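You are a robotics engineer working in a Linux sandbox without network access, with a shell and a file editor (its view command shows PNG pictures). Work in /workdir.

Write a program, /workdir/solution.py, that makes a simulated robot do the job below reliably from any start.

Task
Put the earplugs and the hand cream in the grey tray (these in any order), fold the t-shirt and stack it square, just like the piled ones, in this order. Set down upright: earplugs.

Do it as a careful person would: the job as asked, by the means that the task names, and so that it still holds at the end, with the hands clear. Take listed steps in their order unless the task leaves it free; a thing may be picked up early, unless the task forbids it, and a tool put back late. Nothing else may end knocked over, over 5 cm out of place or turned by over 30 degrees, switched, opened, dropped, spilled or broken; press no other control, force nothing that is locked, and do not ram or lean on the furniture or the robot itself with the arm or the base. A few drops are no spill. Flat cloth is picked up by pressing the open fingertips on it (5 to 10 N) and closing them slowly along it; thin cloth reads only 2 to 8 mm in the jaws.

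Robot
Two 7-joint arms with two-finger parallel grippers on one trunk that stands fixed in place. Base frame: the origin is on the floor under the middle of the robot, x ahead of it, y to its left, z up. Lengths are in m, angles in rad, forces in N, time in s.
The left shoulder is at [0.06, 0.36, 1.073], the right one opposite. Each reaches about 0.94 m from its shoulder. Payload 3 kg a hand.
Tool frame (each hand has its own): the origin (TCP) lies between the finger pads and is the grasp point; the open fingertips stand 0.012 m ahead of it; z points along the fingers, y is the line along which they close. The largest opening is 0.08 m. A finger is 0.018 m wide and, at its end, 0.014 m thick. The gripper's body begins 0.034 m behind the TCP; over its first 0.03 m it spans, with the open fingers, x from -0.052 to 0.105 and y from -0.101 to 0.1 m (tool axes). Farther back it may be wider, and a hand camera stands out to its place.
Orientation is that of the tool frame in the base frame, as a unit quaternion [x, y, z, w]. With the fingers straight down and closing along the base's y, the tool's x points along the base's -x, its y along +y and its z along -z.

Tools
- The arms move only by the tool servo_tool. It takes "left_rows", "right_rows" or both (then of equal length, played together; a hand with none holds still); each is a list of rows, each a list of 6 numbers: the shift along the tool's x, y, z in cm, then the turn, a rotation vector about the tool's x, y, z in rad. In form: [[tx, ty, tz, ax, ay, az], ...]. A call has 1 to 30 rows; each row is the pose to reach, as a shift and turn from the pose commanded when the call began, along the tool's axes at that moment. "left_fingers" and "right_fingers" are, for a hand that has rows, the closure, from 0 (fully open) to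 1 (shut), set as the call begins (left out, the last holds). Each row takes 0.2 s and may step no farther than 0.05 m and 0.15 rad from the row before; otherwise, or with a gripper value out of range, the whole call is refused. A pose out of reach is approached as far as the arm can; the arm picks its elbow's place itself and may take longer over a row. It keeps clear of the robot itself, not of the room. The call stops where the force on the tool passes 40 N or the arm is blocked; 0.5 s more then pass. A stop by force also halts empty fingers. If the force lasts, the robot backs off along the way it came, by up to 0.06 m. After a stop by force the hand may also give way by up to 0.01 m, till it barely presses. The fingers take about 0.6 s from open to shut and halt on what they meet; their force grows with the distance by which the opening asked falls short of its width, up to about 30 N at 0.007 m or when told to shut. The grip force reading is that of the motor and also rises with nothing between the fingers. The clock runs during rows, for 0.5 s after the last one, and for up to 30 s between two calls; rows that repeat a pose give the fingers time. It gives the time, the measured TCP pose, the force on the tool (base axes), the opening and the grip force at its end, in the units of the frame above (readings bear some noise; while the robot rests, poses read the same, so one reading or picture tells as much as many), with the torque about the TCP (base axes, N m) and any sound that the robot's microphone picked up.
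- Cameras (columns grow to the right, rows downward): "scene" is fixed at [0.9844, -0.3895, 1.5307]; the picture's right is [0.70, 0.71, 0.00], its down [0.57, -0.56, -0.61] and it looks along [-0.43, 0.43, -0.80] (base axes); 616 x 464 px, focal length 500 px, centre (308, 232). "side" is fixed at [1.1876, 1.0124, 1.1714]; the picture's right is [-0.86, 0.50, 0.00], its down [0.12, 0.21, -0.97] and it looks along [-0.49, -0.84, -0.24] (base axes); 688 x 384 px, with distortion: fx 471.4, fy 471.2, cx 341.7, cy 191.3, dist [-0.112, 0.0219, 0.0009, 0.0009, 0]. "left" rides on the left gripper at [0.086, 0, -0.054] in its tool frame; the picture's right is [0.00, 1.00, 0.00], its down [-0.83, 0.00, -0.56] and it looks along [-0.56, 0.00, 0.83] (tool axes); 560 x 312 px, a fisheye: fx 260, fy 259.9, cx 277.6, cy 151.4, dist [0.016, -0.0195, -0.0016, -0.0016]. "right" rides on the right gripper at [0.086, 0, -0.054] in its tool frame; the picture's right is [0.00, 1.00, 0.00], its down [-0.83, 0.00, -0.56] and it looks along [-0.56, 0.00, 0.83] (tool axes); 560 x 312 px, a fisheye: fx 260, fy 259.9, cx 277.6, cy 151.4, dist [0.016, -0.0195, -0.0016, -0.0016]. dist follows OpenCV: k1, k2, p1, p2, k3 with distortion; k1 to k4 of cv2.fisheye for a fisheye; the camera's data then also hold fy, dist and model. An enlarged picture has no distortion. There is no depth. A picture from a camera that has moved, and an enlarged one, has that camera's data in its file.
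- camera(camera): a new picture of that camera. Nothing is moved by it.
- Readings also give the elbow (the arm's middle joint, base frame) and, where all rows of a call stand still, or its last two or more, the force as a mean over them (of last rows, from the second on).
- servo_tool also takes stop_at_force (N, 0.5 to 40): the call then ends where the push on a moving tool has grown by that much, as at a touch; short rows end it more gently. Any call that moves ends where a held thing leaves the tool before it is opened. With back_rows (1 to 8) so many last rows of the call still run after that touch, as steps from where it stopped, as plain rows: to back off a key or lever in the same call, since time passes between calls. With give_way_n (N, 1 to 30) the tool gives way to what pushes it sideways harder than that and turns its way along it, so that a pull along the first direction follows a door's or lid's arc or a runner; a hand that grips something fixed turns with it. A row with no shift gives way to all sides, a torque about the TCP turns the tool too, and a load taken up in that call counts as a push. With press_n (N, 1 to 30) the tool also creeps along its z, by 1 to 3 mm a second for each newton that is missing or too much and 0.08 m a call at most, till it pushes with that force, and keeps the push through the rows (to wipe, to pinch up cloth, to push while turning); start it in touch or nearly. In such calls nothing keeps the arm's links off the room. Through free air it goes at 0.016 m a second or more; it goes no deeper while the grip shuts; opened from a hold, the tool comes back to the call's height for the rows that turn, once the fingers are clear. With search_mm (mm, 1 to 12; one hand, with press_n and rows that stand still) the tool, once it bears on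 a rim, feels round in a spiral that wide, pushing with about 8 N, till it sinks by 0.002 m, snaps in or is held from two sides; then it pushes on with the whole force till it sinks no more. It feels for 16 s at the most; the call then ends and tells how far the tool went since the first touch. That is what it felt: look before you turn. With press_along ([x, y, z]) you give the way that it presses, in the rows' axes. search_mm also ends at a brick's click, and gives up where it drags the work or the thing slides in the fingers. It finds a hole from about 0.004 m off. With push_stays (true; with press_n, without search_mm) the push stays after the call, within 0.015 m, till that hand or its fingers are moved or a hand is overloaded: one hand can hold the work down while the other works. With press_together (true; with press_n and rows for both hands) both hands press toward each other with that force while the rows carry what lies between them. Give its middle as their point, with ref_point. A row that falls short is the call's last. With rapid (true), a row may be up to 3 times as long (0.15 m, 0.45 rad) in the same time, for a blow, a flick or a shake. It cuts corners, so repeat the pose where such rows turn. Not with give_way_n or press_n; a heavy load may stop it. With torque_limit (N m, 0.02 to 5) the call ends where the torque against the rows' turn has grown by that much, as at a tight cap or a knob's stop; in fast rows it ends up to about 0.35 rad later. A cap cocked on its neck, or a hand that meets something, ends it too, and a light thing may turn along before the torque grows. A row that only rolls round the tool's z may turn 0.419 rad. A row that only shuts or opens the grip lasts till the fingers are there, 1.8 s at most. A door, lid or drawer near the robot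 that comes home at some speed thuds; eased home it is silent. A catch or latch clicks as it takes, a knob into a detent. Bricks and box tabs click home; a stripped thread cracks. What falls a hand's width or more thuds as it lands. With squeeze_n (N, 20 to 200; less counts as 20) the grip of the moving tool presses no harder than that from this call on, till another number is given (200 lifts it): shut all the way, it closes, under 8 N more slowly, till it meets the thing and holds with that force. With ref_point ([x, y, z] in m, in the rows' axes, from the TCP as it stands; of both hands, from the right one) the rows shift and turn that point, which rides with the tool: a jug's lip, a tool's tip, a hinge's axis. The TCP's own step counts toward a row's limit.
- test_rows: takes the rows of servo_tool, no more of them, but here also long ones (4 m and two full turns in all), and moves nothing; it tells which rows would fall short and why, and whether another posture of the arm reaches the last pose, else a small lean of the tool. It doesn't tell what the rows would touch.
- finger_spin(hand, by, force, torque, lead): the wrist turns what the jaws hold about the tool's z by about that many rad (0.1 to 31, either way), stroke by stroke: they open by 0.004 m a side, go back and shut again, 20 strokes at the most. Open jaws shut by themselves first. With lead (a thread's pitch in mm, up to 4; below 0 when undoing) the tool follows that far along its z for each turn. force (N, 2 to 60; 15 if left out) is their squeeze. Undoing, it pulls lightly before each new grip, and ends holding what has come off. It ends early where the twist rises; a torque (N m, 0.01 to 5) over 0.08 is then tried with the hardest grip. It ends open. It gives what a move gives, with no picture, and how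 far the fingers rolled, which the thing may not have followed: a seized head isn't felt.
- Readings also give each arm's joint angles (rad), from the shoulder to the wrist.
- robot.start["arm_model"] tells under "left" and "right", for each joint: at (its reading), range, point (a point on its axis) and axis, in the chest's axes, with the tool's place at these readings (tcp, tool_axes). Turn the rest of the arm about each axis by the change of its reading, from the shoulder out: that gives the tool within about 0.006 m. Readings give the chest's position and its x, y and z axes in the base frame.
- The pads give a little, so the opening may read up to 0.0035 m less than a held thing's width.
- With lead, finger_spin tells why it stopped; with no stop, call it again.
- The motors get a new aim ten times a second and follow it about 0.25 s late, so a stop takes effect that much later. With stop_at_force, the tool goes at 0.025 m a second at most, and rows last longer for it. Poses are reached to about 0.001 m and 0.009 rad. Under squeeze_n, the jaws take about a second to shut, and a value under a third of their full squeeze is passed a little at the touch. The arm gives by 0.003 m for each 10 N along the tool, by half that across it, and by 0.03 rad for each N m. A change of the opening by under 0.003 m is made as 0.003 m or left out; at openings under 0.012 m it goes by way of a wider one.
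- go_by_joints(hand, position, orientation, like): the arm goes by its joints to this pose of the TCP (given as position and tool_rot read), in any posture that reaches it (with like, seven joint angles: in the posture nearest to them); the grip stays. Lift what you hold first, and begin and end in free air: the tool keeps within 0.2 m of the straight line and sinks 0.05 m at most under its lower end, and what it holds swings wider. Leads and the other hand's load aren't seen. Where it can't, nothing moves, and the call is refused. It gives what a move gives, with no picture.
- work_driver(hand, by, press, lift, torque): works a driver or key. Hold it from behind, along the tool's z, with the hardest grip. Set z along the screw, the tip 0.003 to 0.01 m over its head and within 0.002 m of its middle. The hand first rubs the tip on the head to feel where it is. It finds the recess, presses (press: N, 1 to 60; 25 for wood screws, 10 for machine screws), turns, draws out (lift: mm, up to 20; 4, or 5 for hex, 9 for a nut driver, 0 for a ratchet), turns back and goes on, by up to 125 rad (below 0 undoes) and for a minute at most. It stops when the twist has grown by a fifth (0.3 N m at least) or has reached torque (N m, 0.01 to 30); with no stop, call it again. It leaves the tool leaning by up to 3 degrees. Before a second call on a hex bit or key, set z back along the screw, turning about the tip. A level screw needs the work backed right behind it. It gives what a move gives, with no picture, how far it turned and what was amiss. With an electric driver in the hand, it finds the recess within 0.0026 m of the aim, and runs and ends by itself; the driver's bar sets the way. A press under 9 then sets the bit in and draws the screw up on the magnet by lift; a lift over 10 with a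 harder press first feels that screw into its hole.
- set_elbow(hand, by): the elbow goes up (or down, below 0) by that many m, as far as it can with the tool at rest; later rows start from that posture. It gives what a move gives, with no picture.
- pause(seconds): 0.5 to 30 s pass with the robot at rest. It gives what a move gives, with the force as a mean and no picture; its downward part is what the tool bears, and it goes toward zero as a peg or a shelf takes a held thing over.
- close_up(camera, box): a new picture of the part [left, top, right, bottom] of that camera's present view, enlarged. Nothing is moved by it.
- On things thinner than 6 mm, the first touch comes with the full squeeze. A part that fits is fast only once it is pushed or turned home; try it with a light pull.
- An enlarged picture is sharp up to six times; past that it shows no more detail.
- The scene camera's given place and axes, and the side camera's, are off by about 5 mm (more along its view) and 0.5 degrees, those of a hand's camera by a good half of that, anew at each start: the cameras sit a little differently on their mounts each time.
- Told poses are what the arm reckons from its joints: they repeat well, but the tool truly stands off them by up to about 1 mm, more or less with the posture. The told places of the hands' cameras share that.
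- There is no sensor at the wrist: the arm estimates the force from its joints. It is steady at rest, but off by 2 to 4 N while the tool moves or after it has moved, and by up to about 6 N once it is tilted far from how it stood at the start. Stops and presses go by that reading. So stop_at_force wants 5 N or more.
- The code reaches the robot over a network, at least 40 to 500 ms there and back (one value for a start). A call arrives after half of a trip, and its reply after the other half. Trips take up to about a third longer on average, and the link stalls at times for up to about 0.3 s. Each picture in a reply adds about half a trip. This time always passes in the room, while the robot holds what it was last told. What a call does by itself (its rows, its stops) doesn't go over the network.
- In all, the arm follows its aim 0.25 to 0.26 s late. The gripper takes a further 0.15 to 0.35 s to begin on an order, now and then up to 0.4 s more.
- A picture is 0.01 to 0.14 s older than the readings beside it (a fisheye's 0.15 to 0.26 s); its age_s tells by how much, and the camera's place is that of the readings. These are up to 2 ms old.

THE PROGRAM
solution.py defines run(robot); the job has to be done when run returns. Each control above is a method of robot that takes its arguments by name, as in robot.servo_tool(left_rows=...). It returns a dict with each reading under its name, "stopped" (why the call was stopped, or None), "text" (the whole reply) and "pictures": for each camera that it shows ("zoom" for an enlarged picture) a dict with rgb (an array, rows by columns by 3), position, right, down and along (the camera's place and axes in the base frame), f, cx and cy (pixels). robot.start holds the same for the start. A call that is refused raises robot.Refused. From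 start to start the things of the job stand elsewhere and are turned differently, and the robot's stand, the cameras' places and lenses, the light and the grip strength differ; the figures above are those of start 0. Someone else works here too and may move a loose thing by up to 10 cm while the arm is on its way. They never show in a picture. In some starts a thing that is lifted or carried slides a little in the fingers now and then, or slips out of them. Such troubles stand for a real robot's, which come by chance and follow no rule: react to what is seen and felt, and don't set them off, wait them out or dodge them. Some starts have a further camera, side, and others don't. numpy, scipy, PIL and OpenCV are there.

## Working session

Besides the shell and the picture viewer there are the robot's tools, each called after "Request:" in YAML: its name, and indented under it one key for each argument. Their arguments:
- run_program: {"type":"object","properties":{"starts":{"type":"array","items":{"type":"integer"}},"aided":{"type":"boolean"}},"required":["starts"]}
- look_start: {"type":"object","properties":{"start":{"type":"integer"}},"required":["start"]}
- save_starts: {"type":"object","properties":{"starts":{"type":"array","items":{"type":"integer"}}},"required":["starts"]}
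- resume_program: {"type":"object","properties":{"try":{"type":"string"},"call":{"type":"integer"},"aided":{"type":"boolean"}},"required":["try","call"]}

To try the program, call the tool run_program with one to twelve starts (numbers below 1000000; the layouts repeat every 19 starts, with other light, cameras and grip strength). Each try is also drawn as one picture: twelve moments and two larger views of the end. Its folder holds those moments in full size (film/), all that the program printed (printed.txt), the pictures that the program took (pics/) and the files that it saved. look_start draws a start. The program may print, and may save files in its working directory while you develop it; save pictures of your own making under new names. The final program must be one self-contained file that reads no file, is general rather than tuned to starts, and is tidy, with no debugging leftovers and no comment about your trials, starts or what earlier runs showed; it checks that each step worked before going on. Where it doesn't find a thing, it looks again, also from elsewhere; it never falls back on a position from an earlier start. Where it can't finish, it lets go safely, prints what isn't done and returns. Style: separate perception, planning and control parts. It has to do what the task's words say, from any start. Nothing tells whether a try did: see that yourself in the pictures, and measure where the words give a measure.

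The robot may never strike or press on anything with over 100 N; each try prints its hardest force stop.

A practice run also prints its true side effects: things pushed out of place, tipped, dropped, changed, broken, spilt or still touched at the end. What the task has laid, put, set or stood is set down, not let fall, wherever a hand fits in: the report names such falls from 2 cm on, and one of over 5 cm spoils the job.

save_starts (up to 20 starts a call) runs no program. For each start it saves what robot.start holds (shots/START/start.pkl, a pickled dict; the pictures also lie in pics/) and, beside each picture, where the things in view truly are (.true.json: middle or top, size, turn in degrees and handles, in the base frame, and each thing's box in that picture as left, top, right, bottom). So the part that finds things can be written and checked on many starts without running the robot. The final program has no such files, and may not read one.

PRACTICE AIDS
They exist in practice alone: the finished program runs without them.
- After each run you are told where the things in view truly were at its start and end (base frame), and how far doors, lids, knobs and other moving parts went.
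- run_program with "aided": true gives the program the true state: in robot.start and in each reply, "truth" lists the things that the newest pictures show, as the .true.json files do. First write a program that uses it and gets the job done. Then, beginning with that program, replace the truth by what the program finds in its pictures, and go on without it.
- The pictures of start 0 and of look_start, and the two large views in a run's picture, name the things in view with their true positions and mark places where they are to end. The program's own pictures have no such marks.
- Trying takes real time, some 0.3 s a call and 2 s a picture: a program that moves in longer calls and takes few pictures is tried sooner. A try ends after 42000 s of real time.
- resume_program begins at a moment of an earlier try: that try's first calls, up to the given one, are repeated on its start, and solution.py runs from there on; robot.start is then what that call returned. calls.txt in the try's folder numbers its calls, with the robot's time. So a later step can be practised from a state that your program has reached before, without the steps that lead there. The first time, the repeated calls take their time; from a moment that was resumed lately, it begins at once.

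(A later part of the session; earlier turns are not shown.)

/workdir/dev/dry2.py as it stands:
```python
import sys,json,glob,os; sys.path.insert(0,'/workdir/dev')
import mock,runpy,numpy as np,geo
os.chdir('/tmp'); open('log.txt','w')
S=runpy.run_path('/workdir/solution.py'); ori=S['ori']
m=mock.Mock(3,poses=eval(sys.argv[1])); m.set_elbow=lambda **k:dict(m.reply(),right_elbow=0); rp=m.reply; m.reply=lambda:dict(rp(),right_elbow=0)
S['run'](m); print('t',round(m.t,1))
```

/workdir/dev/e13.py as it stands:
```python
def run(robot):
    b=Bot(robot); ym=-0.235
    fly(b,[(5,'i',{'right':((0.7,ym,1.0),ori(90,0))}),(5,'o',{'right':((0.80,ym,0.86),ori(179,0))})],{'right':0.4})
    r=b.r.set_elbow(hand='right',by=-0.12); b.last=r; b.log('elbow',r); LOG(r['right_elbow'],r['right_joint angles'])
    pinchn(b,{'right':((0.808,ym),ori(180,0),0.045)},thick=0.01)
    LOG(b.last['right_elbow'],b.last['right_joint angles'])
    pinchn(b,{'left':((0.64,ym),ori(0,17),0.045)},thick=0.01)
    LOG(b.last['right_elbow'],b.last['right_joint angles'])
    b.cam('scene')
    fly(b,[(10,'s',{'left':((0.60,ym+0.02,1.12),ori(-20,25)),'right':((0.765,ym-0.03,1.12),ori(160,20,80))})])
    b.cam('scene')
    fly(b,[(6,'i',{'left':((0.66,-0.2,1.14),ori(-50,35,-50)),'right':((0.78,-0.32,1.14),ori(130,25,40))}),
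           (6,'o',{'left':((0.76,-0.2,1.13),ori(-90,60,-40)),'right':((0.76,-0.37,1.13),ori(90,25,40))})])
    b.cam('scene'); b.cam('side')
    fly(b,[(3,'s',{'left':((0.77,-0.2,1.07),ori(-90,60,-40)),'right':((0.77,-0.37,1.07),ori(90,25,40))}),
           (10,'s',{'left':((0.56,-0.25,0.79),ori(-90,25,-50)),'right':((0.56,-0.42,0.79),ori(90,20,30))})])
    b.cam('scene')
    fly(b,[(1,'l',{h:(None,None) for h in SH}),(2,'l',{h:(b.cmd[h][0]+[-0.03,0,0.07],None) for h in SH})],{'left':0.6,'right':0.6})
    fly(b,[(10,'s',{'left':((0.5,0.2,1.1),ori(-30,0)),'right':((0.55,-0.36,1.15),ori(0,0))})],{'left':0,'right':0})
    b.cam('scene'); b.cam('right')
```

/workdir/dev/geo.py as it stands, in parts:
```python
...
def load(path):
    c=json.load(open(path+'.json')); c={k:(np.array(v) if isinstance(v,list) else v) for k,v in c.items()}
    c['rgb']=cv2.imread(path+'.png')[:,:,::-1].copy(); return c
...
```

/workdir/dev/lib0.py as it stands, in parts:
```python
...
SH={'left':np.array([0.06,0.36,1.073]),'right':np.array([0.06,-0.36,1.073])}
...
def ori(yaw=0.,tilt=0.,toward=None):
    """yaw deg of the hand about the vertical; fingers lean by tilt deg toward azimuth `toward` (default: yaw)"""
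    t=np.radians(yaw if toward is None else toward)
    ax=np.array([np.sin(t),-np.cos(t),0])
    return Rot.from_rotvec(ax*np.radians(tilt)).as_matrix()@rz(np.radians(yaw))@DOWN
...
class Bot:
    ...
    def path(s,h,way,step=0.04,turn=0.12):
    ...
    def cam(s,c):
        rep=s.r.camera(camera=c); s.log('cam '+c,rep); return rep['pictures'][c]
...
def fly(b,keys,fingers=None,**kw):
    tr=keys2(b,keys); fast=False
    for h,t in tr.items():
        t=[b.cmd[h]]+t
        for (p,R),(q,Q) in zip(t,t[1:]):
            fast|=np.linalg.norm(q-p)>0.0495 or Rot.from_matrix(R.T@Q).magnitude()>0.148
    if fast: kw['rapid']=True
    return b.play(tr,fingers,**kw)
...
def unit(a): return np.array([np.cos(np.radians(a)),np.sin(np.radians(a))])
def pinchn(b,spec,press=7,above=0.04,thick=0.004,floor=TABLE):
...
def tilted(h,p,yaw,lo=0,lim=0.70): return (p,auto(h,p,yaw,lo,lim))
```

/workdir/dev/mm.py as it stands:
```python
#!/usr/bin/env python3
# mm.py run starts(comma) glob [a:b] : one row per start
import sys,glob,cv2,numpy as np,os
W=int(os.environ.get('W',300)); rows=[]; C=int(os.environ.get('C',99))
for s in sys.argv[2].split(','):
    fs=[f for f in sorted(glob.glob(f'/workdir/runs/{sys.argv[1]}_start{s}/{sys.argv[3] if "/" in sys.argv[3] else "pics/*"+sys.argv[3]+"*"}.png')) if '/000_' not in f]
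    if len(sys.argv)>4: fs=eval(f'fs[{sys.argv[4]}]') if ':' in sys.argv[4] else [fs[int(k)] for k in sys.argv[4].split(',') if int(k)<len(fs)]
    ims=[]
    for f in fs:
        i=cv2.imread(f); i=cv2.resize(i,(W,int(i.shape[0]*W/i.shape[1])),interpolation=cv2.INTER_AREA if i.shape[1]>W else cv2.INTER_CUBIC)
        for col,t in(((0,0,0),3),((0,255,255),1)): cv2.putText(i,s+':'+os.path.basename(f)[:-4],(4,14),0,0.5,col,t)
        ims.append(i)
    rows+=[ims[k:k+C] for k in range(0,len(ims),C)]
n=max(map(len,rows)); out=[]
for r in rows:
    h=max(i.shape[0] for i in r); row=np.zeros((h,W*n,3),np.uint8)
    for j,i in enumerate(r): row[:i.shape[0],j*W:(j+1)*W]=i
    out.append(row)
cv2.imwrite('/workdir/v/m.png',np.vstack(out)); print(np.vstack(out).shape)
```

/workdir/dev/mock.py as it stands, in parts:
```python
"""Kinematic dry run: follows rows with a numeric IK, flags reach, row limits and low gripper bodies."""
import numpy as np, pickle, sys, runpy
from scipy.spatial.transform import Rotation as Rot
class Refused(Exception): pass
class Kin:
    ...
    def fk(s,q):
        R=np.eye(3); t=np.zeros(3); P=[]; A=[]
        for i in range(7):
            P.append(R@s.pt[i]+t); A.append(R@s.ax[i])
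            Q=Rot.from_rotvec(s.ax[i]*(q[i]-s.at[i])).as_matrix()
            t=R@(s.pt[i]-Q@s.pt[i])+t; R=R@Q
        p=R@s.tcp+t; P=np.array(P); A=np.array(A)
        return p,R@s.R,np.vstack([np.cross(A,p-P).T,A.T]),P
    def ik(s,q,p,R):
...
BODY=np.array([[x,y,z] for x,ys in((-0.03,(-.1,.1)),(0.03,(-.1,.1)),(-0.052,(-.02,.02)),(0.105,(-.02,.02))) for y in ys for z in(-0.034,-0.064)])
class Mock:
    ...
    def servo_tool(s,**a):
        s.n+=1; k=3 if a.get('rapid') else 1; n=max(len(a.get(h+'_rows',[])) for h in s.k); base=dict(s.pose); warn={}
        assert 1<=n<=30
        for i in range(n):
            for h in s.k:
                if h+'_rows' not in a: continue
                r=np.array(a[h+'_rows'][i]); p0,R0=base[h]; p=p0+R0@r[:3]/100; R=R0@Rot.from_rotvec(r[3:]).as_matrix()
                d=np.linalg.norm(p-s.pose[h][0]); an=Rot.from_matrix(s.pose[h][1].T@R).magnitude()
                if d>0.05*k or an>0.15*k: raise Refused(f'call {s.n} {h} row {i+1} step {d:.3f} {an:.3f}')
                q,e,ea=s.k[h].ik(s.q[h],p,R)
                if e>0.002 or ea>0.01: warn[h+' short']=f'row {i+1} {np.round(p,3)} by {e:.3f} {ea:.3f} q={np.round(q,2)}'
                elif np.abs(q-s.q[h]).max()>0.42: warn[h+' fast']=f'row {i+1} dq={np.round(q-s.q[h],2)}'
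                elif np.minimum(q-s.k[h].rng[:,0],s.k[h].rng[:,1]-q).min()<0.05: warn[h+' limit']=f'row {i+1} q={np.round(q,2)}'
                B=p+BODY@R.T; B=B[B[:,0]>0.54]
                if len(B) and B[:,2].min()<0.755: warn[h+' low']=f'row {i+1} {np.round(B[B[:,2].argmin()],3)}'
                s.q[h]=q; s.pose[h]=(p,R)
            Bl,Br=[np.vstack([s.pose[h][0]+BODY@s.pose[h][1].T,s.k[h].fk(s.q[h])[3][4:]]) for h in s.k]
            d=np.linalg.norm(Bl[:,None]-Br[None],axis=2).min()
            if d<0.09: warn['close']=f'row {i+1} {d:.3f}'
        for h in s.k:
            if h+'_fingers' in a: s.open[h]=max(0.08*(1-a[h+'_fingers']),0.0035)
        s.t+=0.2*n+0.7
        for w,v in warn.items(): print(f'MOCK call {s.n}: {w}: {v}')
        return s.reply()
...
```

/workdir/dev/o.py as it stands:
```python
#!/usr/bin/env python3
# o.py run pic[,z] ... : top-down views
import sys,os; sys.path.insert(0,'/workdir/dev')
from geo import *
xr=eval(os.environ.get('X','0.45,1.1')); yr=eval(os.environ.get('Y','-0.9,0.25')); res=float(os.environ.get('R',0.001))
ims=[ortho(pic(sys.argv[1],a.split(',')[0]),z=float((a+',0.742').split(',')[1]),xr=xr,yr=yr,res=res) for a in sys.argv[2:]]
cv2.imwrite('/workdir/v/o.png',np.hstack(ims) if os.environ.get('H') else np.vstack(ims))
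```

View /workdir/v/o.png

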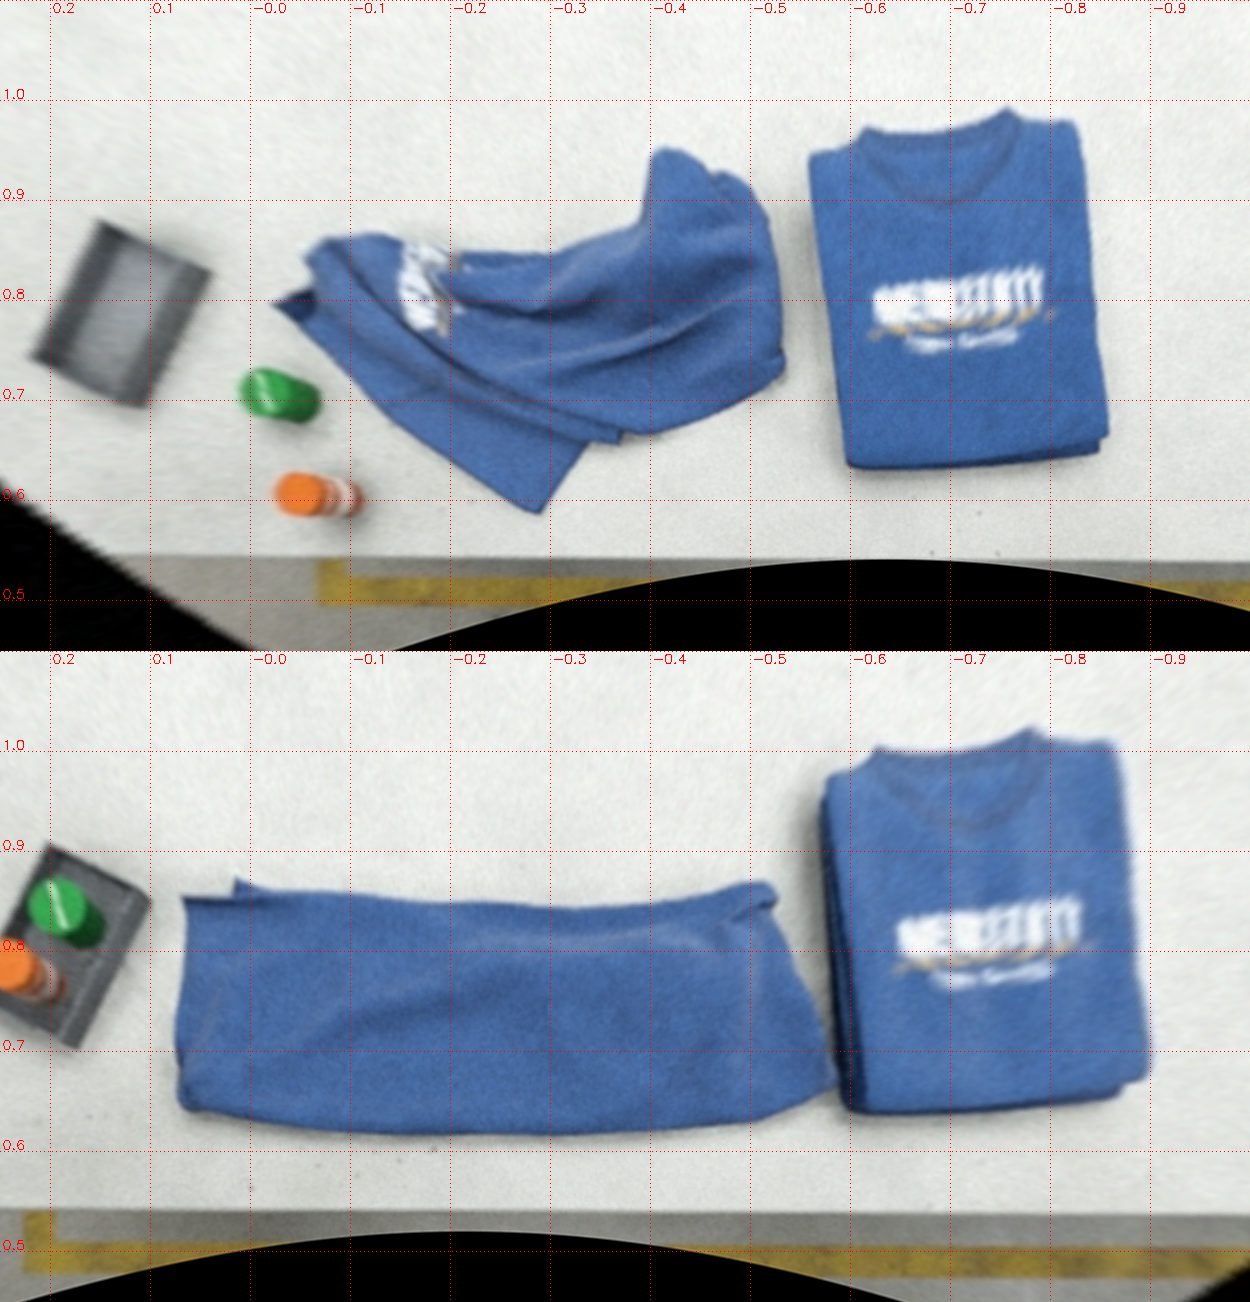

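```bash
cd /workdir; sed -i "s/fly(b,\[(5,'i',{'right':((0.7,ym,1.0),ori(90,0))}),(5,'o'/fly(b,[(7,'i',{'right':((0.7,ym,1.0),ori(90,0))}),(7,'o'/" dev/e13.py; cat dev/lib0.py dev/e13.py > solution.py; python3 dev/dry2.py "{'left':((0.5,0.3,1.1),ori(-30)),'right':((0.6,-0.22,1.2),ori(0))}"; which gcc cc g++ clang tcc; python3 -c "import numba" ; grep -n -A1 "^\[5[6-9]\]\|^\[6[0-4]\]" runs/018_start3/log.txt | cut -c1-220
```

```text
MOCK call 6: close: row 17 0.081
MOCK call 7: close: row 3 0.081
MOCK call 8: close: row 3 0.081
MOCK call 9: close: row 1 0.081
MOCK call 10: close: row 8 0.089
MOCK call 11: close: row 5 0.090
MOCK call 12: close: row 13 0.085
MOCK call 13: close: row 3 0.085
MOCK call 14: right fast: row 4 dq=[-0.03 -0.1   0.03 -0.03 -0.24  0.14  0.45]
t 29.4
110:[56] cam right t=None w=55810
111-strip [ 0.74000001 -0.24000001] 90.0 0.62 0.248
112:[57] approach t=109.2 w=55817 | l 0.502,0.301,1.098 F-1,1,-1 o80.0 g0 | r 0.739,-0.222,0.759 F0,-1,2 o40.0 g0
113-      T hem 0.773,0.058,0.742 0.755,0.048,0.744 cuff 0.740,-0.483,0.757 0.721,-0.407,0.741 neck 0.701,-0.558,0.758 top 0.786 open 0.42
114:[58] press t=110.4 w=55827 | l 0.501,0.301,1.098 F-1,1,-1 o80.0 g0 | r 0.740,-0.222,0.757 F-0,-0,6 o40.0 g0
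115-      T hem 0.773,0.058,0.742 0.755,0.048,0.744 cuff 0.740,-0.483,0.757 0.721,-0.407,0.741 neck 0.701,-0.558,0.758 top 0.786 open 0.42
116:[59] close t=111.5 w=55839 | l 0.501,0.301,1.098 F-1,1,-1 o80.0 g0 | r 0.739,-0.222,0.757 F-1,1,6 o3.5 g35
117-      T hem 0.773,0.050,0.742 0.756,0.039,0.744 cuff 0.739,-0.480,0.758 0.721,-0.405,0.741 neck 0.710,-0.563,0.750 top 0.787 open 0.4
118:[60] move t=114.5 w=55865 | l 0.502,0.301,1.098 F-1,-1,-1 o80.0 g0 | r 0.742,-0.224,1.167 F1,-0,-3 o3.5 g35
119-      T hem 0.672,-0.213,0.763 0.735,-0.139,0.906 cuff 0.738,-0.248,0.863 0.652,-0.230,0.741 neck 0.737,-0.258,0.809 top 1.169 open 0.11
120:[61] cam scene t=None w=55866
121-      T hem 0.672,-0.213,0.763 0.735,-0.140,0.906 cuff 0.737,-0.247,0.863 0.652,-0.230,0.741 neck 0.736,-0.257,0.809 top 1.169 open 0.11
122:[62] move t=118.5 w=55896 | l 0.502,0.301,1.098 F-1,0,-0 o80.0 g0 | r 0.616,-0.729,1.197 F1,1,-2 o3.5 g35
123-      T hem 0.624,-0.793,0.790 0.532,-0.754,0.938 cuff 0.636,-0.732,0.891 0.623,-0.767,0.745 neck 0.645,-0.735,0.837 top 1.199 open 0.09
124:[63] cam scene t=None w=55897
125-      T hem 0.623,-0.793,0.790 0.531,-0.753,0.938 cuff 0.635,-0.733,0.891 0.623,-0.767,0.745 neck 0.645,-0.735,0.837 top 1.199 open 0.09
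126:[64] move t=121.4 w=55929 | l 0.501,0.300,1.098 F1,0,-1 o80.0 g0 | r 0.634,-0.727,0.807 F2,1,-0 o3.2 g35
127-      T hem 0.786,-0.822,0.781 0.793,-0.734,0.816 cuff 0.871,-0.733,0.808 0.737,-0.796,0.780 neck 0.847,-0.746,0.788 top 0.876 open 0.15which: no gcc in (/usr/local/sbin:/usr/local/bin:/usr/sbin:/usr/bin:/sbin:/bin)
which: no cc in (/usr/local/sbin:/usr/local/bin:/usr/sbin:/usr/bin:/sbin:/bin)
which: no g++ in (/usr/local/sbin:/usr/local/bin:/usr/sbin:/usr/bin:/sbin:/bin)
which: no clang in (/usr/local/sbin:/usr/local/bin:/usr/sbin:/usr/bin:/sbin:/bin)
which: no tcc in (/usr/local/sbin:/usr/local/bin:/usr/sbin:/usr/bin:/sbin:/bin)
Traceback (most recent call last):
  File "<string>", line 1, in <module>
    import numba
ModuleNotFoundError: No module named 'numba'
```

Request:
resume_program:
  try: "018_start3"
  call: 58
  aided: true

```text
start 3: the program crashed; ended at 121 s after 7 calls; force stops 0; side effects: work tee is still touched; picture: runs/019_start3/film.png
truly, at the start (base frame, m): earplugs middle [0.603, -0.047, 0.763], turned -114.0 degrees; grey tray top [0.799, 0.187, 0.744], turned -117.0 degrees; hand cream middle [0.71, 0.01, 0.755], turned 18.0 degrees; work t-shirt middle [0.79, -0.291, 0.757], its own corners (two of the hem, then the upper outer ends) [[0.758, -0.438, 0.742], [0.78, -0.432, 0.741], [0.596, -0.231, 0.741], [0.687, -0.324, 0.746]], the middle of its top edge [0.854, -0.038, 0.746], 32% lying open; grey tray middle [0.799, 0.187, 0.752], turned -117.0 degrees
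truly, at the end (base frame, m): earplugs middle [0.762, 0.206, 0.767], turned -114.0 degrees; grey tray top [0.799, 0.187, 0.744], turned -117.0 degrees; hand cream middle [0.826, 0.174, 0.759], turned 18.0 degrees; work t-shirt middle [0.744, -0.285, 0.751], its own corners (two of the hem, then the upper outer ends) [[0.784, 0.047, 0.742], [0.766, 0.037, 0.744], [0.74, -0.482, 0.757], [0.721, -0.407, 0.741]], the middle of its top edge [0.706, -0.569, 0.751], 41% lying open; grey tray middle [0.799, 0.187, 0.752], turned -117.0 degrees
Traceback (most recent call last):
  File "solution.py", line 229, in run
    pinchn(b,{'left':((0.64,ym),ori(0,17),0.045)},thick=0.01)
    ~~~~~~^^^^^^^^^^^^^^^^^^^^^^^^^^^^^^^^^^^^^^^^^^^^^^^^^^^
  File "solution.py", line 192, in pinchn
    b.play(tr,fi,tag='approach')
    ~~~~~~^^^^^^^^^^^^^^^^^^^^^^
  File "solution.py", line 53, in play
    if e>0.03 and not rep['stopped']: raise RuntimeError('fell short')
                                      ^^^^^^^^^^^^^^^^^^^^^^^^^^^^^^^^
RuntimeError: fell short
```

```bash
cd /workdir; cut -c1-400 runs/019_start3/log.txt; ls runs/019_start3/film
```

```text
[1] move t=109.4 w=57315 | l 0.502,0.301,1.098 F0,1,1 o80.0 g0 | r 0.801,-0.234,0.861 F0,-0,1 o48.0 g0
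      T hem 0.773,0.058,0.742 0.755,0.048,0.744 cuff 0.740,-0.483,0.757 0.721,-0.407,0.741 neck 0.701,-0.558,0.758 top 0.786 open 0.42
[2] elbow t=111.2 w=57316 | l 0.502,0.301,1.098 F0,1,1 o80.0 g0 | r 0.801,-0.234,0.861 F0,0,0 o48.0 g0
      T hem 0.773,0.058,0.742 0.755,0.048,0.744 cuff 0.740,-0.483,0.757 0.721,-0.407,0.741 neck 0.701,-0.558,0.758 top 0.786 open 0.42
[0.373, -0.449, 1.042] [-0.529, 1.717, 1.752, 1.19, -1.778, 1.681, -2.492]
[3] approach t=112.8 w=57320 | l 0.502,0.301,1.098 F0,-1,-1 o80.0 g0 | r 0.809,-0.234,0.763 F1,0,1 o45.1 g0
      T hem 0.773,0.058,0.742 0.755,0.048,0.744 cuff 0.740,-0.483,0.757 0.721,-0.407,0.741 neck 0.701,-0.558,0.758 top 0.786 open 0.42
[4] press t=113.9 w=57334 | l 0.502,0.301,1.098 F0,-1,-1 o80.0 g0 | r 0.809,-0.234,0.757 F1,-0,2 o45.1 g0
      T hem 0.773,0.058,0.742 0.756,0.048,0.744 cuff 0.740,-0.483,0.757 0.721,-0.407,0.741 neck 0.701,-0.558,0.758 top 0.786 open 0.42
[5] press t=115.1 w=57349 | l 0.502,0.301,1.098 F0,-1,-1 o80.0 g0 | r 0.810,-0.234,0.756 F0,-1,6 o45.1 g0
      T hem 0.773,0.058,0.742 0.756,0.048,0.744 cuff 0.740,-0.483,0.757 0.721,-0.407,0.741 neck 0.701,-0.558,0.758 top 0.786 open 0.41
[6] close t=118.2 w=57389 | l 0.502,0.301,1.098 F-1,1,-1 o80.0 g0 | r 0.810,-0.235,0.756 F2,-0,7 o2.2 g35
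      T hem 0.784,0.047,0.742 0.766,0.037,0.744 cuff 0.740,-0.482,0.757 0.721,-0.407,0.741 neck 0.706,-0.569,0.751 top 0.786 open 0.41
[0.3771, -0.426, 1.0339] [-0.459, 1.646, 1.389, 1.045, -1.546, 1.37, -2.553]
[7] approach t=121.4 w=57417 | l 0.616,-0.160,0.843 F1,1,-1 o44.8 g0 | r 0.810,-0.235,0.756 F3,0,6 o2.2 g35
      T hem 0.784,0.047,0.742 0.766,0.037,0.744 cuff 0.740,-0.482,0.757 0.721,-0.407,0.741 neck 0.706,-0.569,0.751 top 0.786 open 0.41
   left off by 0.1112 0.087 [0.908, 0.862, -0.171, 1.429, -0.073, 0.677, 0.787] : [[1.0, -0.0001, 0.0002], [0.0001, 1.0, -0.0001], [-0.0002, 0.0001, 1.0]]
00_0s.png
01_12s.png
02_19s.png
03_33s.png
04_43s.png
05_61s.png
06_68s.png
07_83s.png
08_96s.png
09_106s.png
10_113s.png
11_121s.png
```

View /workdir/runs/019_start3/film.png

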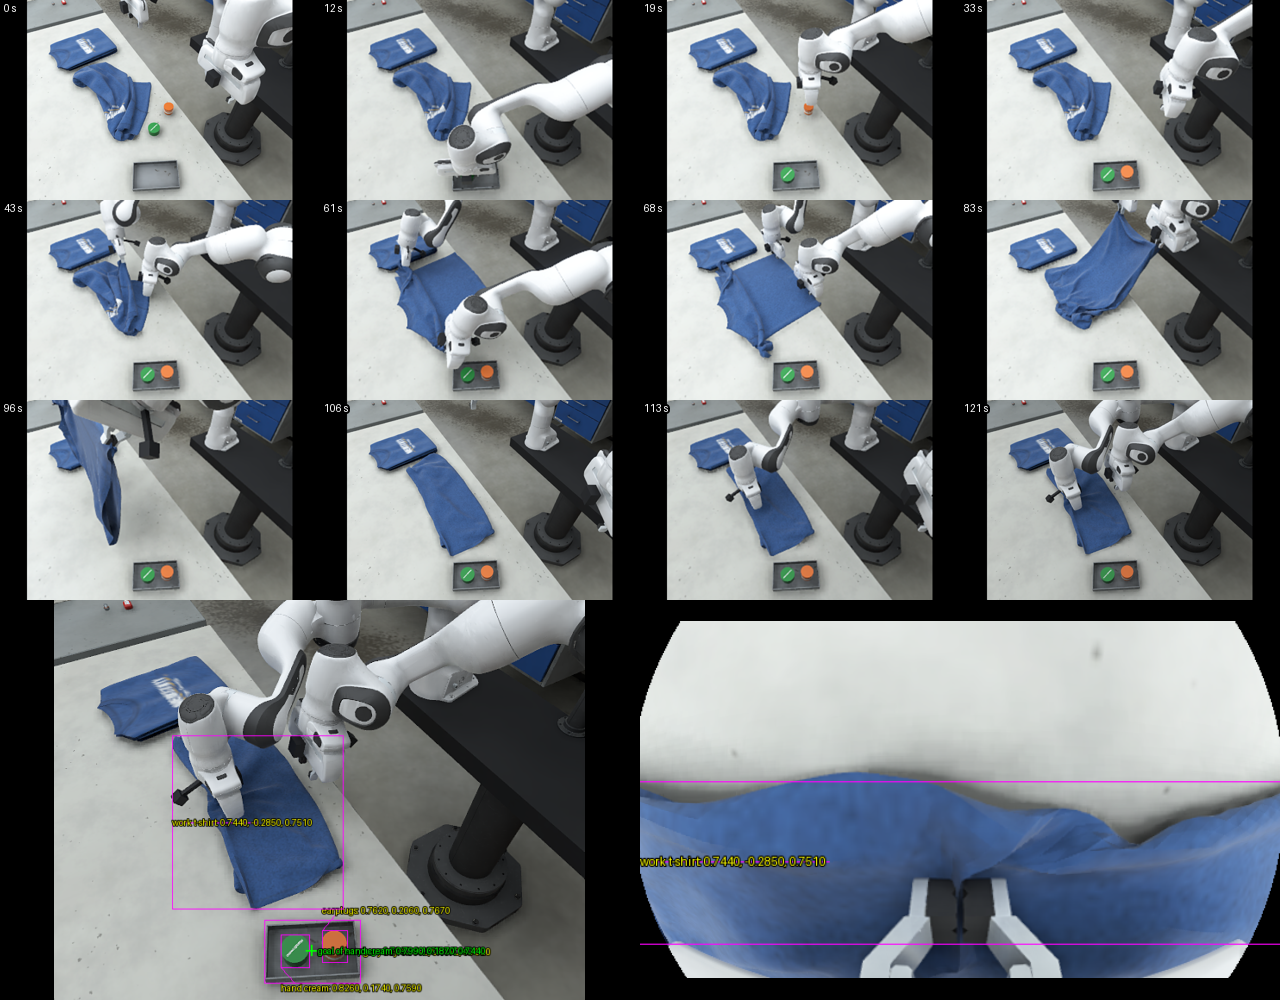

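```bash
cd /workdir; python3 - <<'E'
import pickle,numpy as np
np.set_printoptions(precision=3,suppress=True,linewidth=150)
s=pickle.load(open('shots/3/start.pkl','rb'))
for h in('left','right'):
    m=s['arm_model'][h]
    for k,v in m.items(): print(h,k,np.array(v).tolist())
E
```

```text
left at [0.29653, -0.03229, 0.10071, 2.1129, 0.00419, 1.06099, 0.39549]
left range [[-2.86234, 2.86234], [-1.72788, 1.72788], [-2.86234, 2.86234], [0.10472, 3.03687], [-2.86234, 2.86234], [-0.57596, 3.12414], [-3.64774, 2.07694]]
left point [[0.06, 0.36, 0.0], [0.06, 0.36, 0.0], [0.0503, 0.363, 0.3158], [0.1263, 0.3311, 0.3185], [0.4726, 0.1862, 0.203], [0.4726, 0.1862, 0.203], [0.5538, 0.1523, 0.096]]
left axis [[0.0, 0.0, -1.0], [0.2922, 0.9564, 0.0], [0.0308, -0.0094, -0.9995], [0.3869, 0.9221, 0.0032], [-0.8054, 0.3362, 0.4882], [0.385, 0.9229, -0.0004], [0.0005, 0.0003, 1.0]]
left slides [False, False, False, False, False, False, False]
left tcp [0.5537, 0.1523, -0.004]
left tool_axes [[-1.0, -0.0003, 0.0005], [-0.0003, 1.0, -0.0003], [-0.0005, -0.0003, -1.0]]
right at [0.02374, -0.00227, 0.02112, 2.08165, -0.0007, 1.06291, 0.04643]
right range [[-2.86234, 2.86234], [-1.72788, 1.72788], [-2.86234, 2.86234], [0.10472, 3.03687], [-2.86234, 2.86234], [-0.57596, 3.12414], [-3.64774, 2.07694]]
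right point [[0.06, -0.36, 0.0], [0.06, -0.36, 0.0], [0.0593, -0.36, 0.316], [0.1417, -0.3563, 0.3162], [0.5169, -0.3395, 0.2012], [0.5169, -0.3395, 0.2012], [0.6047, -0.3356, 0.0942]]
right axis [[0.0, 0.0, 1.0], [-0.0237, 0.9997, 0.0], [-0.0022, -0.0001, 1.0], [-0.0448, 0.999, 0.0], [0.8725, 0.0391, -0.487], [-0.0451, 0.999, -0.0006], [-0.0008, -0.0007, -1.0]]
right slides [False, False, False, False, False, False, False]
right tcp [0.6047, -0.3357, -0.0058]
right tool_axes [[-1.0, 0.0012, 0.0008], [0.0012, 1.0, -0.0007], [-0.0008, -0.0007, -1.0]]
```

View /workdir/runs/019_start3/film/11_121s.png

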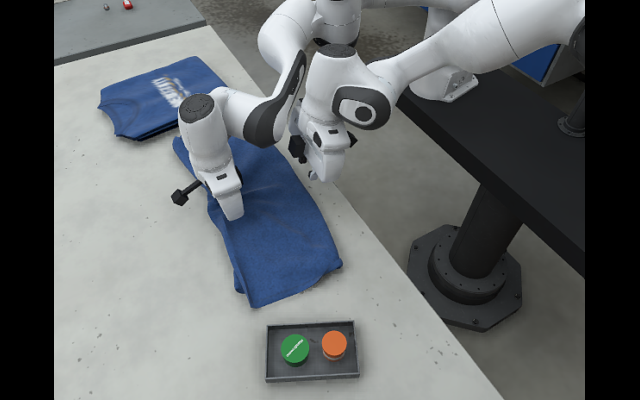

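```bash
cd /workdir; cat > dev/caps.py <<'E'
import numpy as np
from scipy.spatial.transform import Rotation as Rot
def seg(a,b,r,n=None):
    n=n or max(2,int(np.linalg.norm(b-a)/0.02)+1); return np.c_[np.linspace(a,b,n),np.full(n,r)]
def spheres(k,q):
    """named sphere sets of one arm"""
    R=np.eye(3); t=np.zeros(3); T=[]
    for i in range(7):
        Q=Rot.from_rotvec(k.ax[i]*(q[i]-k.at[i])).as_matrix(); t=R@(k.pt[i]-Q@k.pt[i])+t; R=R@Q; T.append((R,t))
    W=k.pt[4]; E=k.pt[3]; u=k.ax[4]*np.sign(k.ax[4]@(W-E)); y=k.ax[5]*np.sign(k.ax[5][1]); z=k.R[:,2]; F=k.pt[6]; tool=lambda v:k.tcp+k.R@np.array(v,float)
    parts={'upper':(2,seg(k.pt[1],k.pt[2],0.06)),'elbow':(3,seg(E-0.05*k.ax[3],E+0.05*k.ax[3],0.06)),
      'fore':(4,np.vstack([seg(W-0.33*u,W-0.21*u,0.058),seg(W-0.2*u+0.03*y,W-0.12*u+0.075*y,0.04),seg(W-0.12*u+0.08*y,W+0.08*y,0.04)])),
      'wrist':(5,np.vstack([seg(W,W+0.07*y,0.052),seg(W,F-0.107*z,0.048),seg(F-0.145*z,F-0.03*z,0.045)])),
      'hand':(6,np.vstack([seg(tool([0,-.072,-.066]),tool([0,.072,-.066]),0.033),seg(tool([0,0,-.11]),tool([-0.04,0.04,-.125]),0.03),seg(tool([0,0,-.03]),tool([0,0,0]),0.018)])),
      'cam':(6,seg(tool([0.03,0,-.075]),tool([0.09,0,-.058]),0.018))}
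    return {n:np.c_[S[:,:3]@T[j][0].T+T[j][1],S[:,3]] for n,(j,S) in parts.items()}
def gap(A,B):
    best=(9,'','')
    for a,S in A.items():
        for b,U in B.items():
            d=(np.linalg.norm(S[:,None,:3]-U[None,:,:3],axis=2)-S[:,3,None]-U[None,:,3]).min()
            if d<best[0]: best=(round(d,3),a,b)
    return best
E
python3 - <<'E'
import sys; sys.path.insert(0,'/workdir/dev')
from mock import *; from caps import *
m=Mock(3)
ql=np.array([0.908, 0.862, -0.171, 1.429, -0.073, 0.677, 0.787]); qr=np.array([-0.459, 1.646, 1.389, 1.045, -1.546, 1.37, -2.553])
print(m.k['left'].fk(ql)[0],m.k['right'].fk(qr)[0])
print(gap(spheres(m.k['left'],ql),spheres(m.k['right'],qr)))
E
```

```text
[ 0.61670409 -0.15970644  0.84423138] [ 0.81081461 -0.23547541  0.75565056]
(np.float64(0.01), 'hand', 'fore')
```

```bash
cd /workdir; python3 - <<'E'
s=open('dev/mock.py').read()
s=s.replace("import numpy as np, pickle, sys, runpy","import numpy as np, pickle, sys, runpy\nfrom caps import spheres,gap")
old=s[s.index("            Bl,Br="):s.index("        for h in s.k:\n            if h+'_fingers'")]
new="""            g=gap(*[spheres(s.k[h],s.q[h]) for h in s.k])
            if g[0]<min(0.04,best): best=g[0]; warn['close']=f'row {i+1} {g[0]:.3f} {g[1:]}'
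"""
s=s.replace(old,new).replace("base=dict(s.pose); warn={}","base=dict(s.pose); warn={}; best=9")
open('dev/mock.py','w').write(s)
E
cat > dev/e14.py <<'E'
def pair(c,az,w,z,yl,yr,tl=0,tr=0):
    """hands either side of c; az: azimuth from right to left hand"""
    l=(*(np.array(c)+unit(az)*w),z); r=(*(np.array(c)-unit(az)*w),z)
    return {'left':tilted('left',l,yl,tl),'right':tilted('right',r,yr,tr)}
def run(robot):
    b=Bot(robot)
    fly(b,[(8,'s',{'left':((0.78,0.08,0.9),ori(-70,15,-40)),'right':((0.55,-0.15,1.0),ori(0,15,30))})],{'left':0.45,'right':0.45})
    pinchn(b,{'left':((0.83,0.035),ori(-60,18,-45),0.04)},thick=0.008)
    pinchn(b,{'right':((0.668,0.035),ori(15,22,45),0.04)},thick=0.008)
    w=0.085
    fly(b,[(8,'i',{'left':((0.80,0.02,1.0),ori(-50,30,-55)),'right':((0.65,-0.05,1.0),ori(20,30,55))}),
           (8,'o',{'left':((0.72,0.03,1.42),ori(-30,50,-45)),'right':((0.68,-0.135,1.42),ori(0,45,40))})])
    b.cam('scene'); b.cam('side')
    fly(b,[(6,'s',{'left':((0.56,0.0,1.38),ori(-20,40,-45)),'right':((0.54,-0.168,1.38),ori(0,40,40))}),
           (12,'s',{'left':((0.88,-0.02,1.05),ori(-20,60,-35)),'right':((0.86,-0.188,1.05),ori(0,50,30))}),
           (12,'s',{'left':((0.58,0.0,0.785),ori(-20,20,-45)),'right':((0.56,-0.168,0.785),ori(0,20,40))})])
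    b.cam('scene')
    fly(b,[(1,'l',{h:(None,None) for h in SH}),(2,'l',{h:(b.cmd[h][0]+[-0.02,0,0.07],None) for h in SH})],{'left':0.6,'right':0.6})
    fly(b,[(10,'s',{'left':((0.45,0.35,1.1),ori(-30,0)),'right':((0.58,-0.2,1.15),ori(0,0))})],{'left':0,'right':0})
    b.cam('scene'); b.cam('right')
E
cat dev/lib0.py dev/e14.py > solution.py; python3 dev/dry2.py "{'left':((0.5,0.3,1.1),ori(-30)),'right':((0.6,-0.22,1.2),ori(0))}"
```

```text
MOCK call 6: close: row 7 -0.008 ('wrist', 'hand')
MOCK call 7: close: row 1 0.001 ('wrist', 'hand')
MOCK call 8: close: row 1 0.001 ('wrist', 'hand')
MOCK call 9: close: row 1 0.001 ('wrist', 'hand')
MOCK call 10: close: row 1 0.002 ('wrist', 'hand')
MOCK call 11: close: row 30 -0.004 ('hand', 'hand')
MOCK call 12: close: row 1 -0.004 ('hand', 'hand')
MOCK call 13: close: row 1 0.005 ('hand', 'hand')
t 28.5
```

```bash
cd /workdir; cat > dev/e14.py <<'E'
def pair(c,az,w,z,lo=0,dl=0,dr=0):
    """hands either side of c; az: azimuth from right to left hand"""
    l=(*(np.array(c)+unit(az)*w),z); r=(*(np.array(c)-unit(az)*w),z)
    return {'left':tilted('left',l,az-180+dl,lo),'right':tilted('right',r,az+dr,lo)}
def run(robot):
    b=Bot(robot)
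    fly(b,[(6,'i',{'left':((0.66,0.2,1.0),ori(-100,5,-40)),'right':((0.58,-0.2,1.1),ori(0,5,30))}),(6,'o',{'left':((0.81,0.06,0.86),ori(-179,15,-45)),'right':((0.55,-0.15,1.0),ori(0,15,30))})],{'left':0.45,'right':0.45})
    pinchn(b,{'left':((0.835,0.035),ori(-180,18,-50),0.04)},thick=0.008)
    pinchn(b,{'right':((0.665,0.035),ori(0,22,35),0.04)},thick=0.008)
    w=0.087
    fly(b,[(8,'i',pair((0.73,-0.02),30,w,1.02,25)),(8,'o',pair((0.68,-0.05),85,w,1.42,45))])
    b.cam('scene'); b.cam('side')
    fly(b,[(6,'s',pair((0.56,-0.08),90,w,1.38,40)),(12,'s',pair((0.86,-0.08),90,w,1.06,40)),(12,'s',pair((0.575,-0.08),90,w,0.785,15))])
    b.cam('scene')
    fly(b,[(1,'l',{h:(None,None) for h in SH}),(2,'l',{h:(b.cmd[h][0]+[-0.02,0,0.07],None) for h in SH})],{'left':0.6,'right':0.6})
    fly(b,[(10,'s',{'left':((0.45,0.35,1.1),ori(-30,0)),'right':((0.58,-0.2,1.15),ori(0,0))})],{'left':0,'right':0})
    b.cam('scene'); b.cam('right')
E
cat dev/lib0.py dev/e14.py > solution.py; python3 dev/dry2.py "{'left':((0.5,0.3,1.1),ori(-30)),'right':((0.6,-0.22,1.2),ori(0))}"
```

```text
MOCK call 6: close: row 7 0.002 ('wrist', 'hand')
MOCK call 7: close: row 1 0.009 ('wrist', 'hand')
MOCK call 8: close: row 1 0.009 ('wrist', 'hand')
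MOCK call 9: close: row 1 0.009 ('wrist', 'hand')
MOCK call 10: close: row 1 0.010 ('wrist', 'hand')
t 29.1
```

```bash
cd /workdir; cat > dev/search.py <<'E'
import sys; sys.path.insert(0,'/workdir/dev')
from mock import *; from caps import *
exec(open('/workdir/dev/lib0.py').read())
m=Mock(3)
def solve(h,p,yaw,tilt,tw):
    k=m.k[h]; q=k.at.copy(); p0=k.tcp
    for s in np.linspace(0.1,1,8): q,e,ea=k.ik(q,p0+(np.array(p)-p0)*s,ori(yaw*s,tilt*s,tw))
    S=spheres(k,q); B=np.array(p)+BODY@ori(yaw,tilt,tw).T
    return (S if e<0.001 and ea<0.01 and B[:,2].min()>0.757 else None)
pl,pr=eval(sys.argv[1]); L={};R={}
for y in eval(sys.argv[2]):
    for t in(10,20,35):
        for tw in(-80,-50,-20):
            S=solve('left',pl,y,t,tw)
            if S: L[y,t,tw]=S
for y in eval(sys.argv[3]):
    for t in(10,22,35):
        for tw in(-20,20,60):
            S=solve('right',pr,y,t,tw)
            if S: R[y,t,tw]=S
out=sorted(((gap(a,b),i,j) for i,a in L.items() for j,b in R.items()),reverse=True)
for o in out[:12]: print(o)
E
time python3 dev/search.py "(0.835,0.035,0.757),(0.665,0.035,0.757)" "(-180,-140,-90,-30)" "(0,30,60,120,180)"
```

```text
((np.float64(0.006), 'wrist', 'wrist'), (-180, 20, -20), (120, 10, 60))
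((np.float64(0.004), 'hand', 'hand'), (-90, 20, -50), (60, 10, 60))
((np.float64(0.004), 'hand', 'hand'), (-90, 20, -50), (60, 10, 20))
((np.float64(0.003), 'hand', 'cam'), (-180, 20, -20), (180, 22, -20))
((np.float64(0.001), 'wrist', 'wrist'), (-180, 20, -20), (120, 10, 20))
((np.float64(-0.0), 'wrist', 'wrist'), (-90, 20, -50), (60, 10, -20))
((np.float64(0.0), 'hand', 'cam'), (-90, 20, -50), (180, 22, 20))
((np.float64(-0.0), 'hand', 'cam'), (-180, 20, -20), (180, 10, 60))
((np.float64(-0.003), 'hand', 'cam'), (-180, 20, -20), (180, 10, 20))
((np.float64(-0.006), 'wrist', 'hand'), (-180, 20, -20), (60, 10, 60))
((np.float64(-0.006), 'hand', 'cam'), (-90, 20, -50), (180, 22, -20))
((np.float64(-0.007), 'hand', 'hand'), (-180, 20, -20), (60, 10, 20))
real	0m1.822s
user	0m1.965s
sys	0m0.034s
```

```bash
cd /workdir; sed -i 's/for t in(10,20,35):/for t in(20,35,50,60):/; s/for tw in(-80,-50,-20):/for tw in(-80,-65,-50,-35):/' dev/search.py;  python3 dev/search.py "(0.835,0.04,0.79),(0.66,0.035,0.757)" "(-220,-200,-180,-140,-90)" "(0,30,60,120,180)"
```

```text
((np.float64(0.061), 'wrist', 'hand'), (-140, 35, -80), (60, 10, 20))
((np.float64(0.061), 'wrist', 'hand'), (-180, 35, -80), (60, 10, 20))
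((np.float64(0.061), 'hand', 'cam'), (-140, 35, -80), (180, 22, 20))
((np.float64(0.058), 'wrist', 'hand'), (-140, 35, -80), (60, 10, 60))
((np.float64(0.058), 'wrist', 'hand'), (-180, 35, -80), (60, 10, 60))
((np.float64(0.055), 'hand', 'cam'), (-180, 35, -80), (180, 22, 20))
((np.float64(0.049), 'wrist', 'hand'), (-140, 35, -65), (180, 22, 20))
((np.float64(0.049), 'hand', 'cam'), (-140, 35, -80), (180, 22, -20))
((np.float64(0.049), 'hand', 'cam'), (-140, 20, -65), (180, 22, 20))
((np.float64(0.048), 'wrist', 'hand'), (-220, 35, -80), (30, 10, 60))
((np.float64(0.047), 'wrist', 'wrist'), (-180, 35, -80), (60, 10, -20))
((np.float64(0.047), 'hand', 'cam'), (-180, 35, -80), (180, 22, -20))
```

```bash
cd /workdir; python3 - <<'E'
s=open('dev/e14.py').read()
s=s.replace("""    pinchn(b,{'right':((0.665,0.035),ori(0,22,35),0.04)},thick=0.008)
""","""    fly(b,[(4,'l',{'left':((0.835,0.04,0.79),ori(-180,36,-78))})])
    pinchn(b,{'right':((0.665,0.035),ori(30,12,35),0.04)},thick=0.008)
""")
open('dev/e14.py','w').write(s)
E
cat dev/lib0.py dev/e14.py > solution.py; python3 dev/dry2.py "{'left':((0.5,0.3,1.1),ori(-30)),'right':((0.6,-0.22,1.2),ori(0))}"
```

```text
MOCK call 7: close: row 7 0.022 ('wrist', 'hand')
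MOCK call 8: close: row 1 0.036 ('wrist', 'hand')
MOCK call 9: close: row 1 0.036 ('wrist', 'hand')
MOCK call 10: close: row 1 0.036 ('wrist', 'hand')
MOCK call 11: close: row 4 0.028 ('wrist', 'hand')
t 30.6
```

Request:
resume_program:
  try: "018_start3"
  call: 58
  aided: true

```text
start 3: the program ran to its end; ended at 145 s after 18 calls; force stops 0; side effects: none; picture: runs/020_start3/film.png
truly, at the start (base frame, m): earplugs middle [0.603, -0.047, 0.763], turned -114.0 degrees; grey tray top [0.799, 0.187, 0.744], turned -117.0 degrees; hand cream middle [0.71, 0.01, 0.755], turned 18.0 degrees; work t-shirt middle [0.79, -0.291, 0.757], its own corners (two of the hem, then the upper outer ends) [[0.758, -0.438, 0.742], [0.78, -0.432, 0.741], [0.596, -0.231, 0.741], [0.687, -0.324, 0.746]], the middle of its top edge [0.854, -0.038, 0.746], 32% lying open; grey tray middle [0.799, 0.187, 0.752], turned -117.0 degrees
truly, at the end (base frame, m): earplugs middle [0.762, 0.206, 0.767], turned -114.0 degrees; grey tray top [0.799, 0.186, 0.744], turned -117.0 degrees; hand cream middle [0.827, 0.183, 0.759], turned 19.0 degrees; work t-shirt middle [0.671, -0.139, 0.76], its own corners (two of the hem, then the upper outer ends) [[0.73, -0.152, 0.752], [0.575, -0.076, 0.769], [0.555, -0.039, 0.76], [0.56, -0.301, 0.742]], the middle of its top edge [0.577, -0.138, 0.746], 27% lying open
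```

```bash
cd /workdir; grep -v "^      T" runs/020_start3/log.txt | cut -c1-200; W=500 C=3 python3 dev/mm.py 020 3 "_" -5:
```

```text
[1] move t=109.2 w=58128 | l 0.809,0.059,0.858 F-0,1,1 o43.8 g0 | r 0.551,-0.150,1.000 F0,-1,2 o44.2 g0
[2] approach t=110.7 w=58134 | l 0.832,0.037,0.763 F-0,0,2 o39.7 g0 | r 0.550,-0.150,1.000 F0,0,1 o44.2 g0
[3] press t=111.9 w=58144 | l 0.832,0.037,0.762 F0,1,6 o39.7 g0 | r 0.550,-0.150,1.001 F0,0,1 o44.2 g0
[4] close t=117.4 w=58199 | l 0.833,0.036,0.759 F-1,-1,7 o2.9 g14 | r 0.550,-0.150,1.001 F1,0,1 o44.2 g0
[5] reclose t=118.2 w=58206 | l 0.833,0.036,0.759 F-1,-1,7 o2.9 g13 | r 0.550,-0.150,1.001 F1,0,1 o44.2 g0
[6] move t=119.5 w=58221 | l 0.834,0.040,0.784 F1,-1,-0 o2.9 g13 | r 0.550,-0.150,1.000 F1,0,1 o44.2 g0
[7] approach t=122.1 w=58247 | l 0.835,0.040,0.784 F1,-0,-0 o2.9 g13 | r 0.664,0.034,0.762 F-0,0,1 o40.0 g0
[8] press t=123.3 w=58257 | l 0.835,0.040,0.784 F1,-0,-0 o2.9 g13 | r 0.665,0.035,0.758 F0,-0,4 o40.0 g0
[9] close t=125.2 w=58278 | l 0.835,0.040,0.785 F1,0,-0 o2.9 g13 | r 0.665,0.035,0.758 F2,-1,6 o3.8 g35
[10] move t=129.2 w=58320 | l 0.688,0.037,1.415 F1,0,-4 o2.6 g13 | r 0.677,-0.136,1.417 F1,2,1 o3.5 g35
[11] cam scene t=None w=58321
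[12] cam side t=None w=58322
[13] move t=135.9 w=58380 | l 0.575,0.007,0.781 F0,-0,-1 o2.6 g12 | r 0.576,-0.167,0.783 F1,0,2 o3.5 g35
[14] cam scene t=None w=58381
[15] move t=142.2 w=58440 | l 0.555,0.007,0.850 F-1,1,-1 o31.7 g0 | r 0.556,-0.168,0.853 F1,1,-0 o32.3 g0
[16] move t=144.8 w=58441 | l 0.450,0.351,1.095 F0,-1,-1 o80.0 g0 | r 0.583,-0.200,1.148 F1,-0,-1 o79.7 g0
[17] cam scene t=None w=58442
[18] cam right t=None w=58443
(752, 1500, 3)
```

View /workdir/v/m.png

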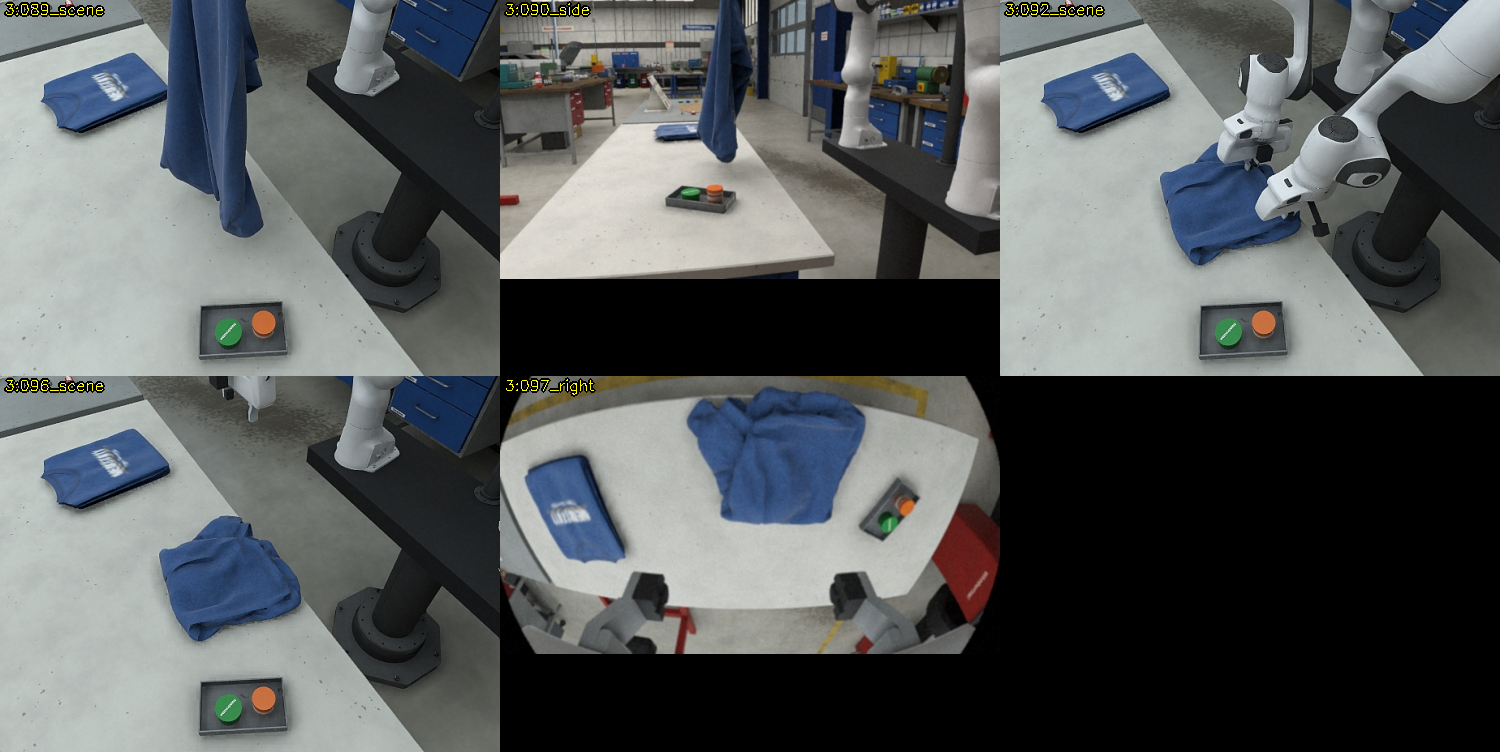

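```bash
cd /workdir; X=0.45,1.1 Y=-1.0,0.25 python3 dev/o.py 020 097,0.755; tail -3 runs/020_start3/calls.txt
```

```text
74 144.8 s servo_tool
75 144.8 s camera
76 144.9 s camera
```

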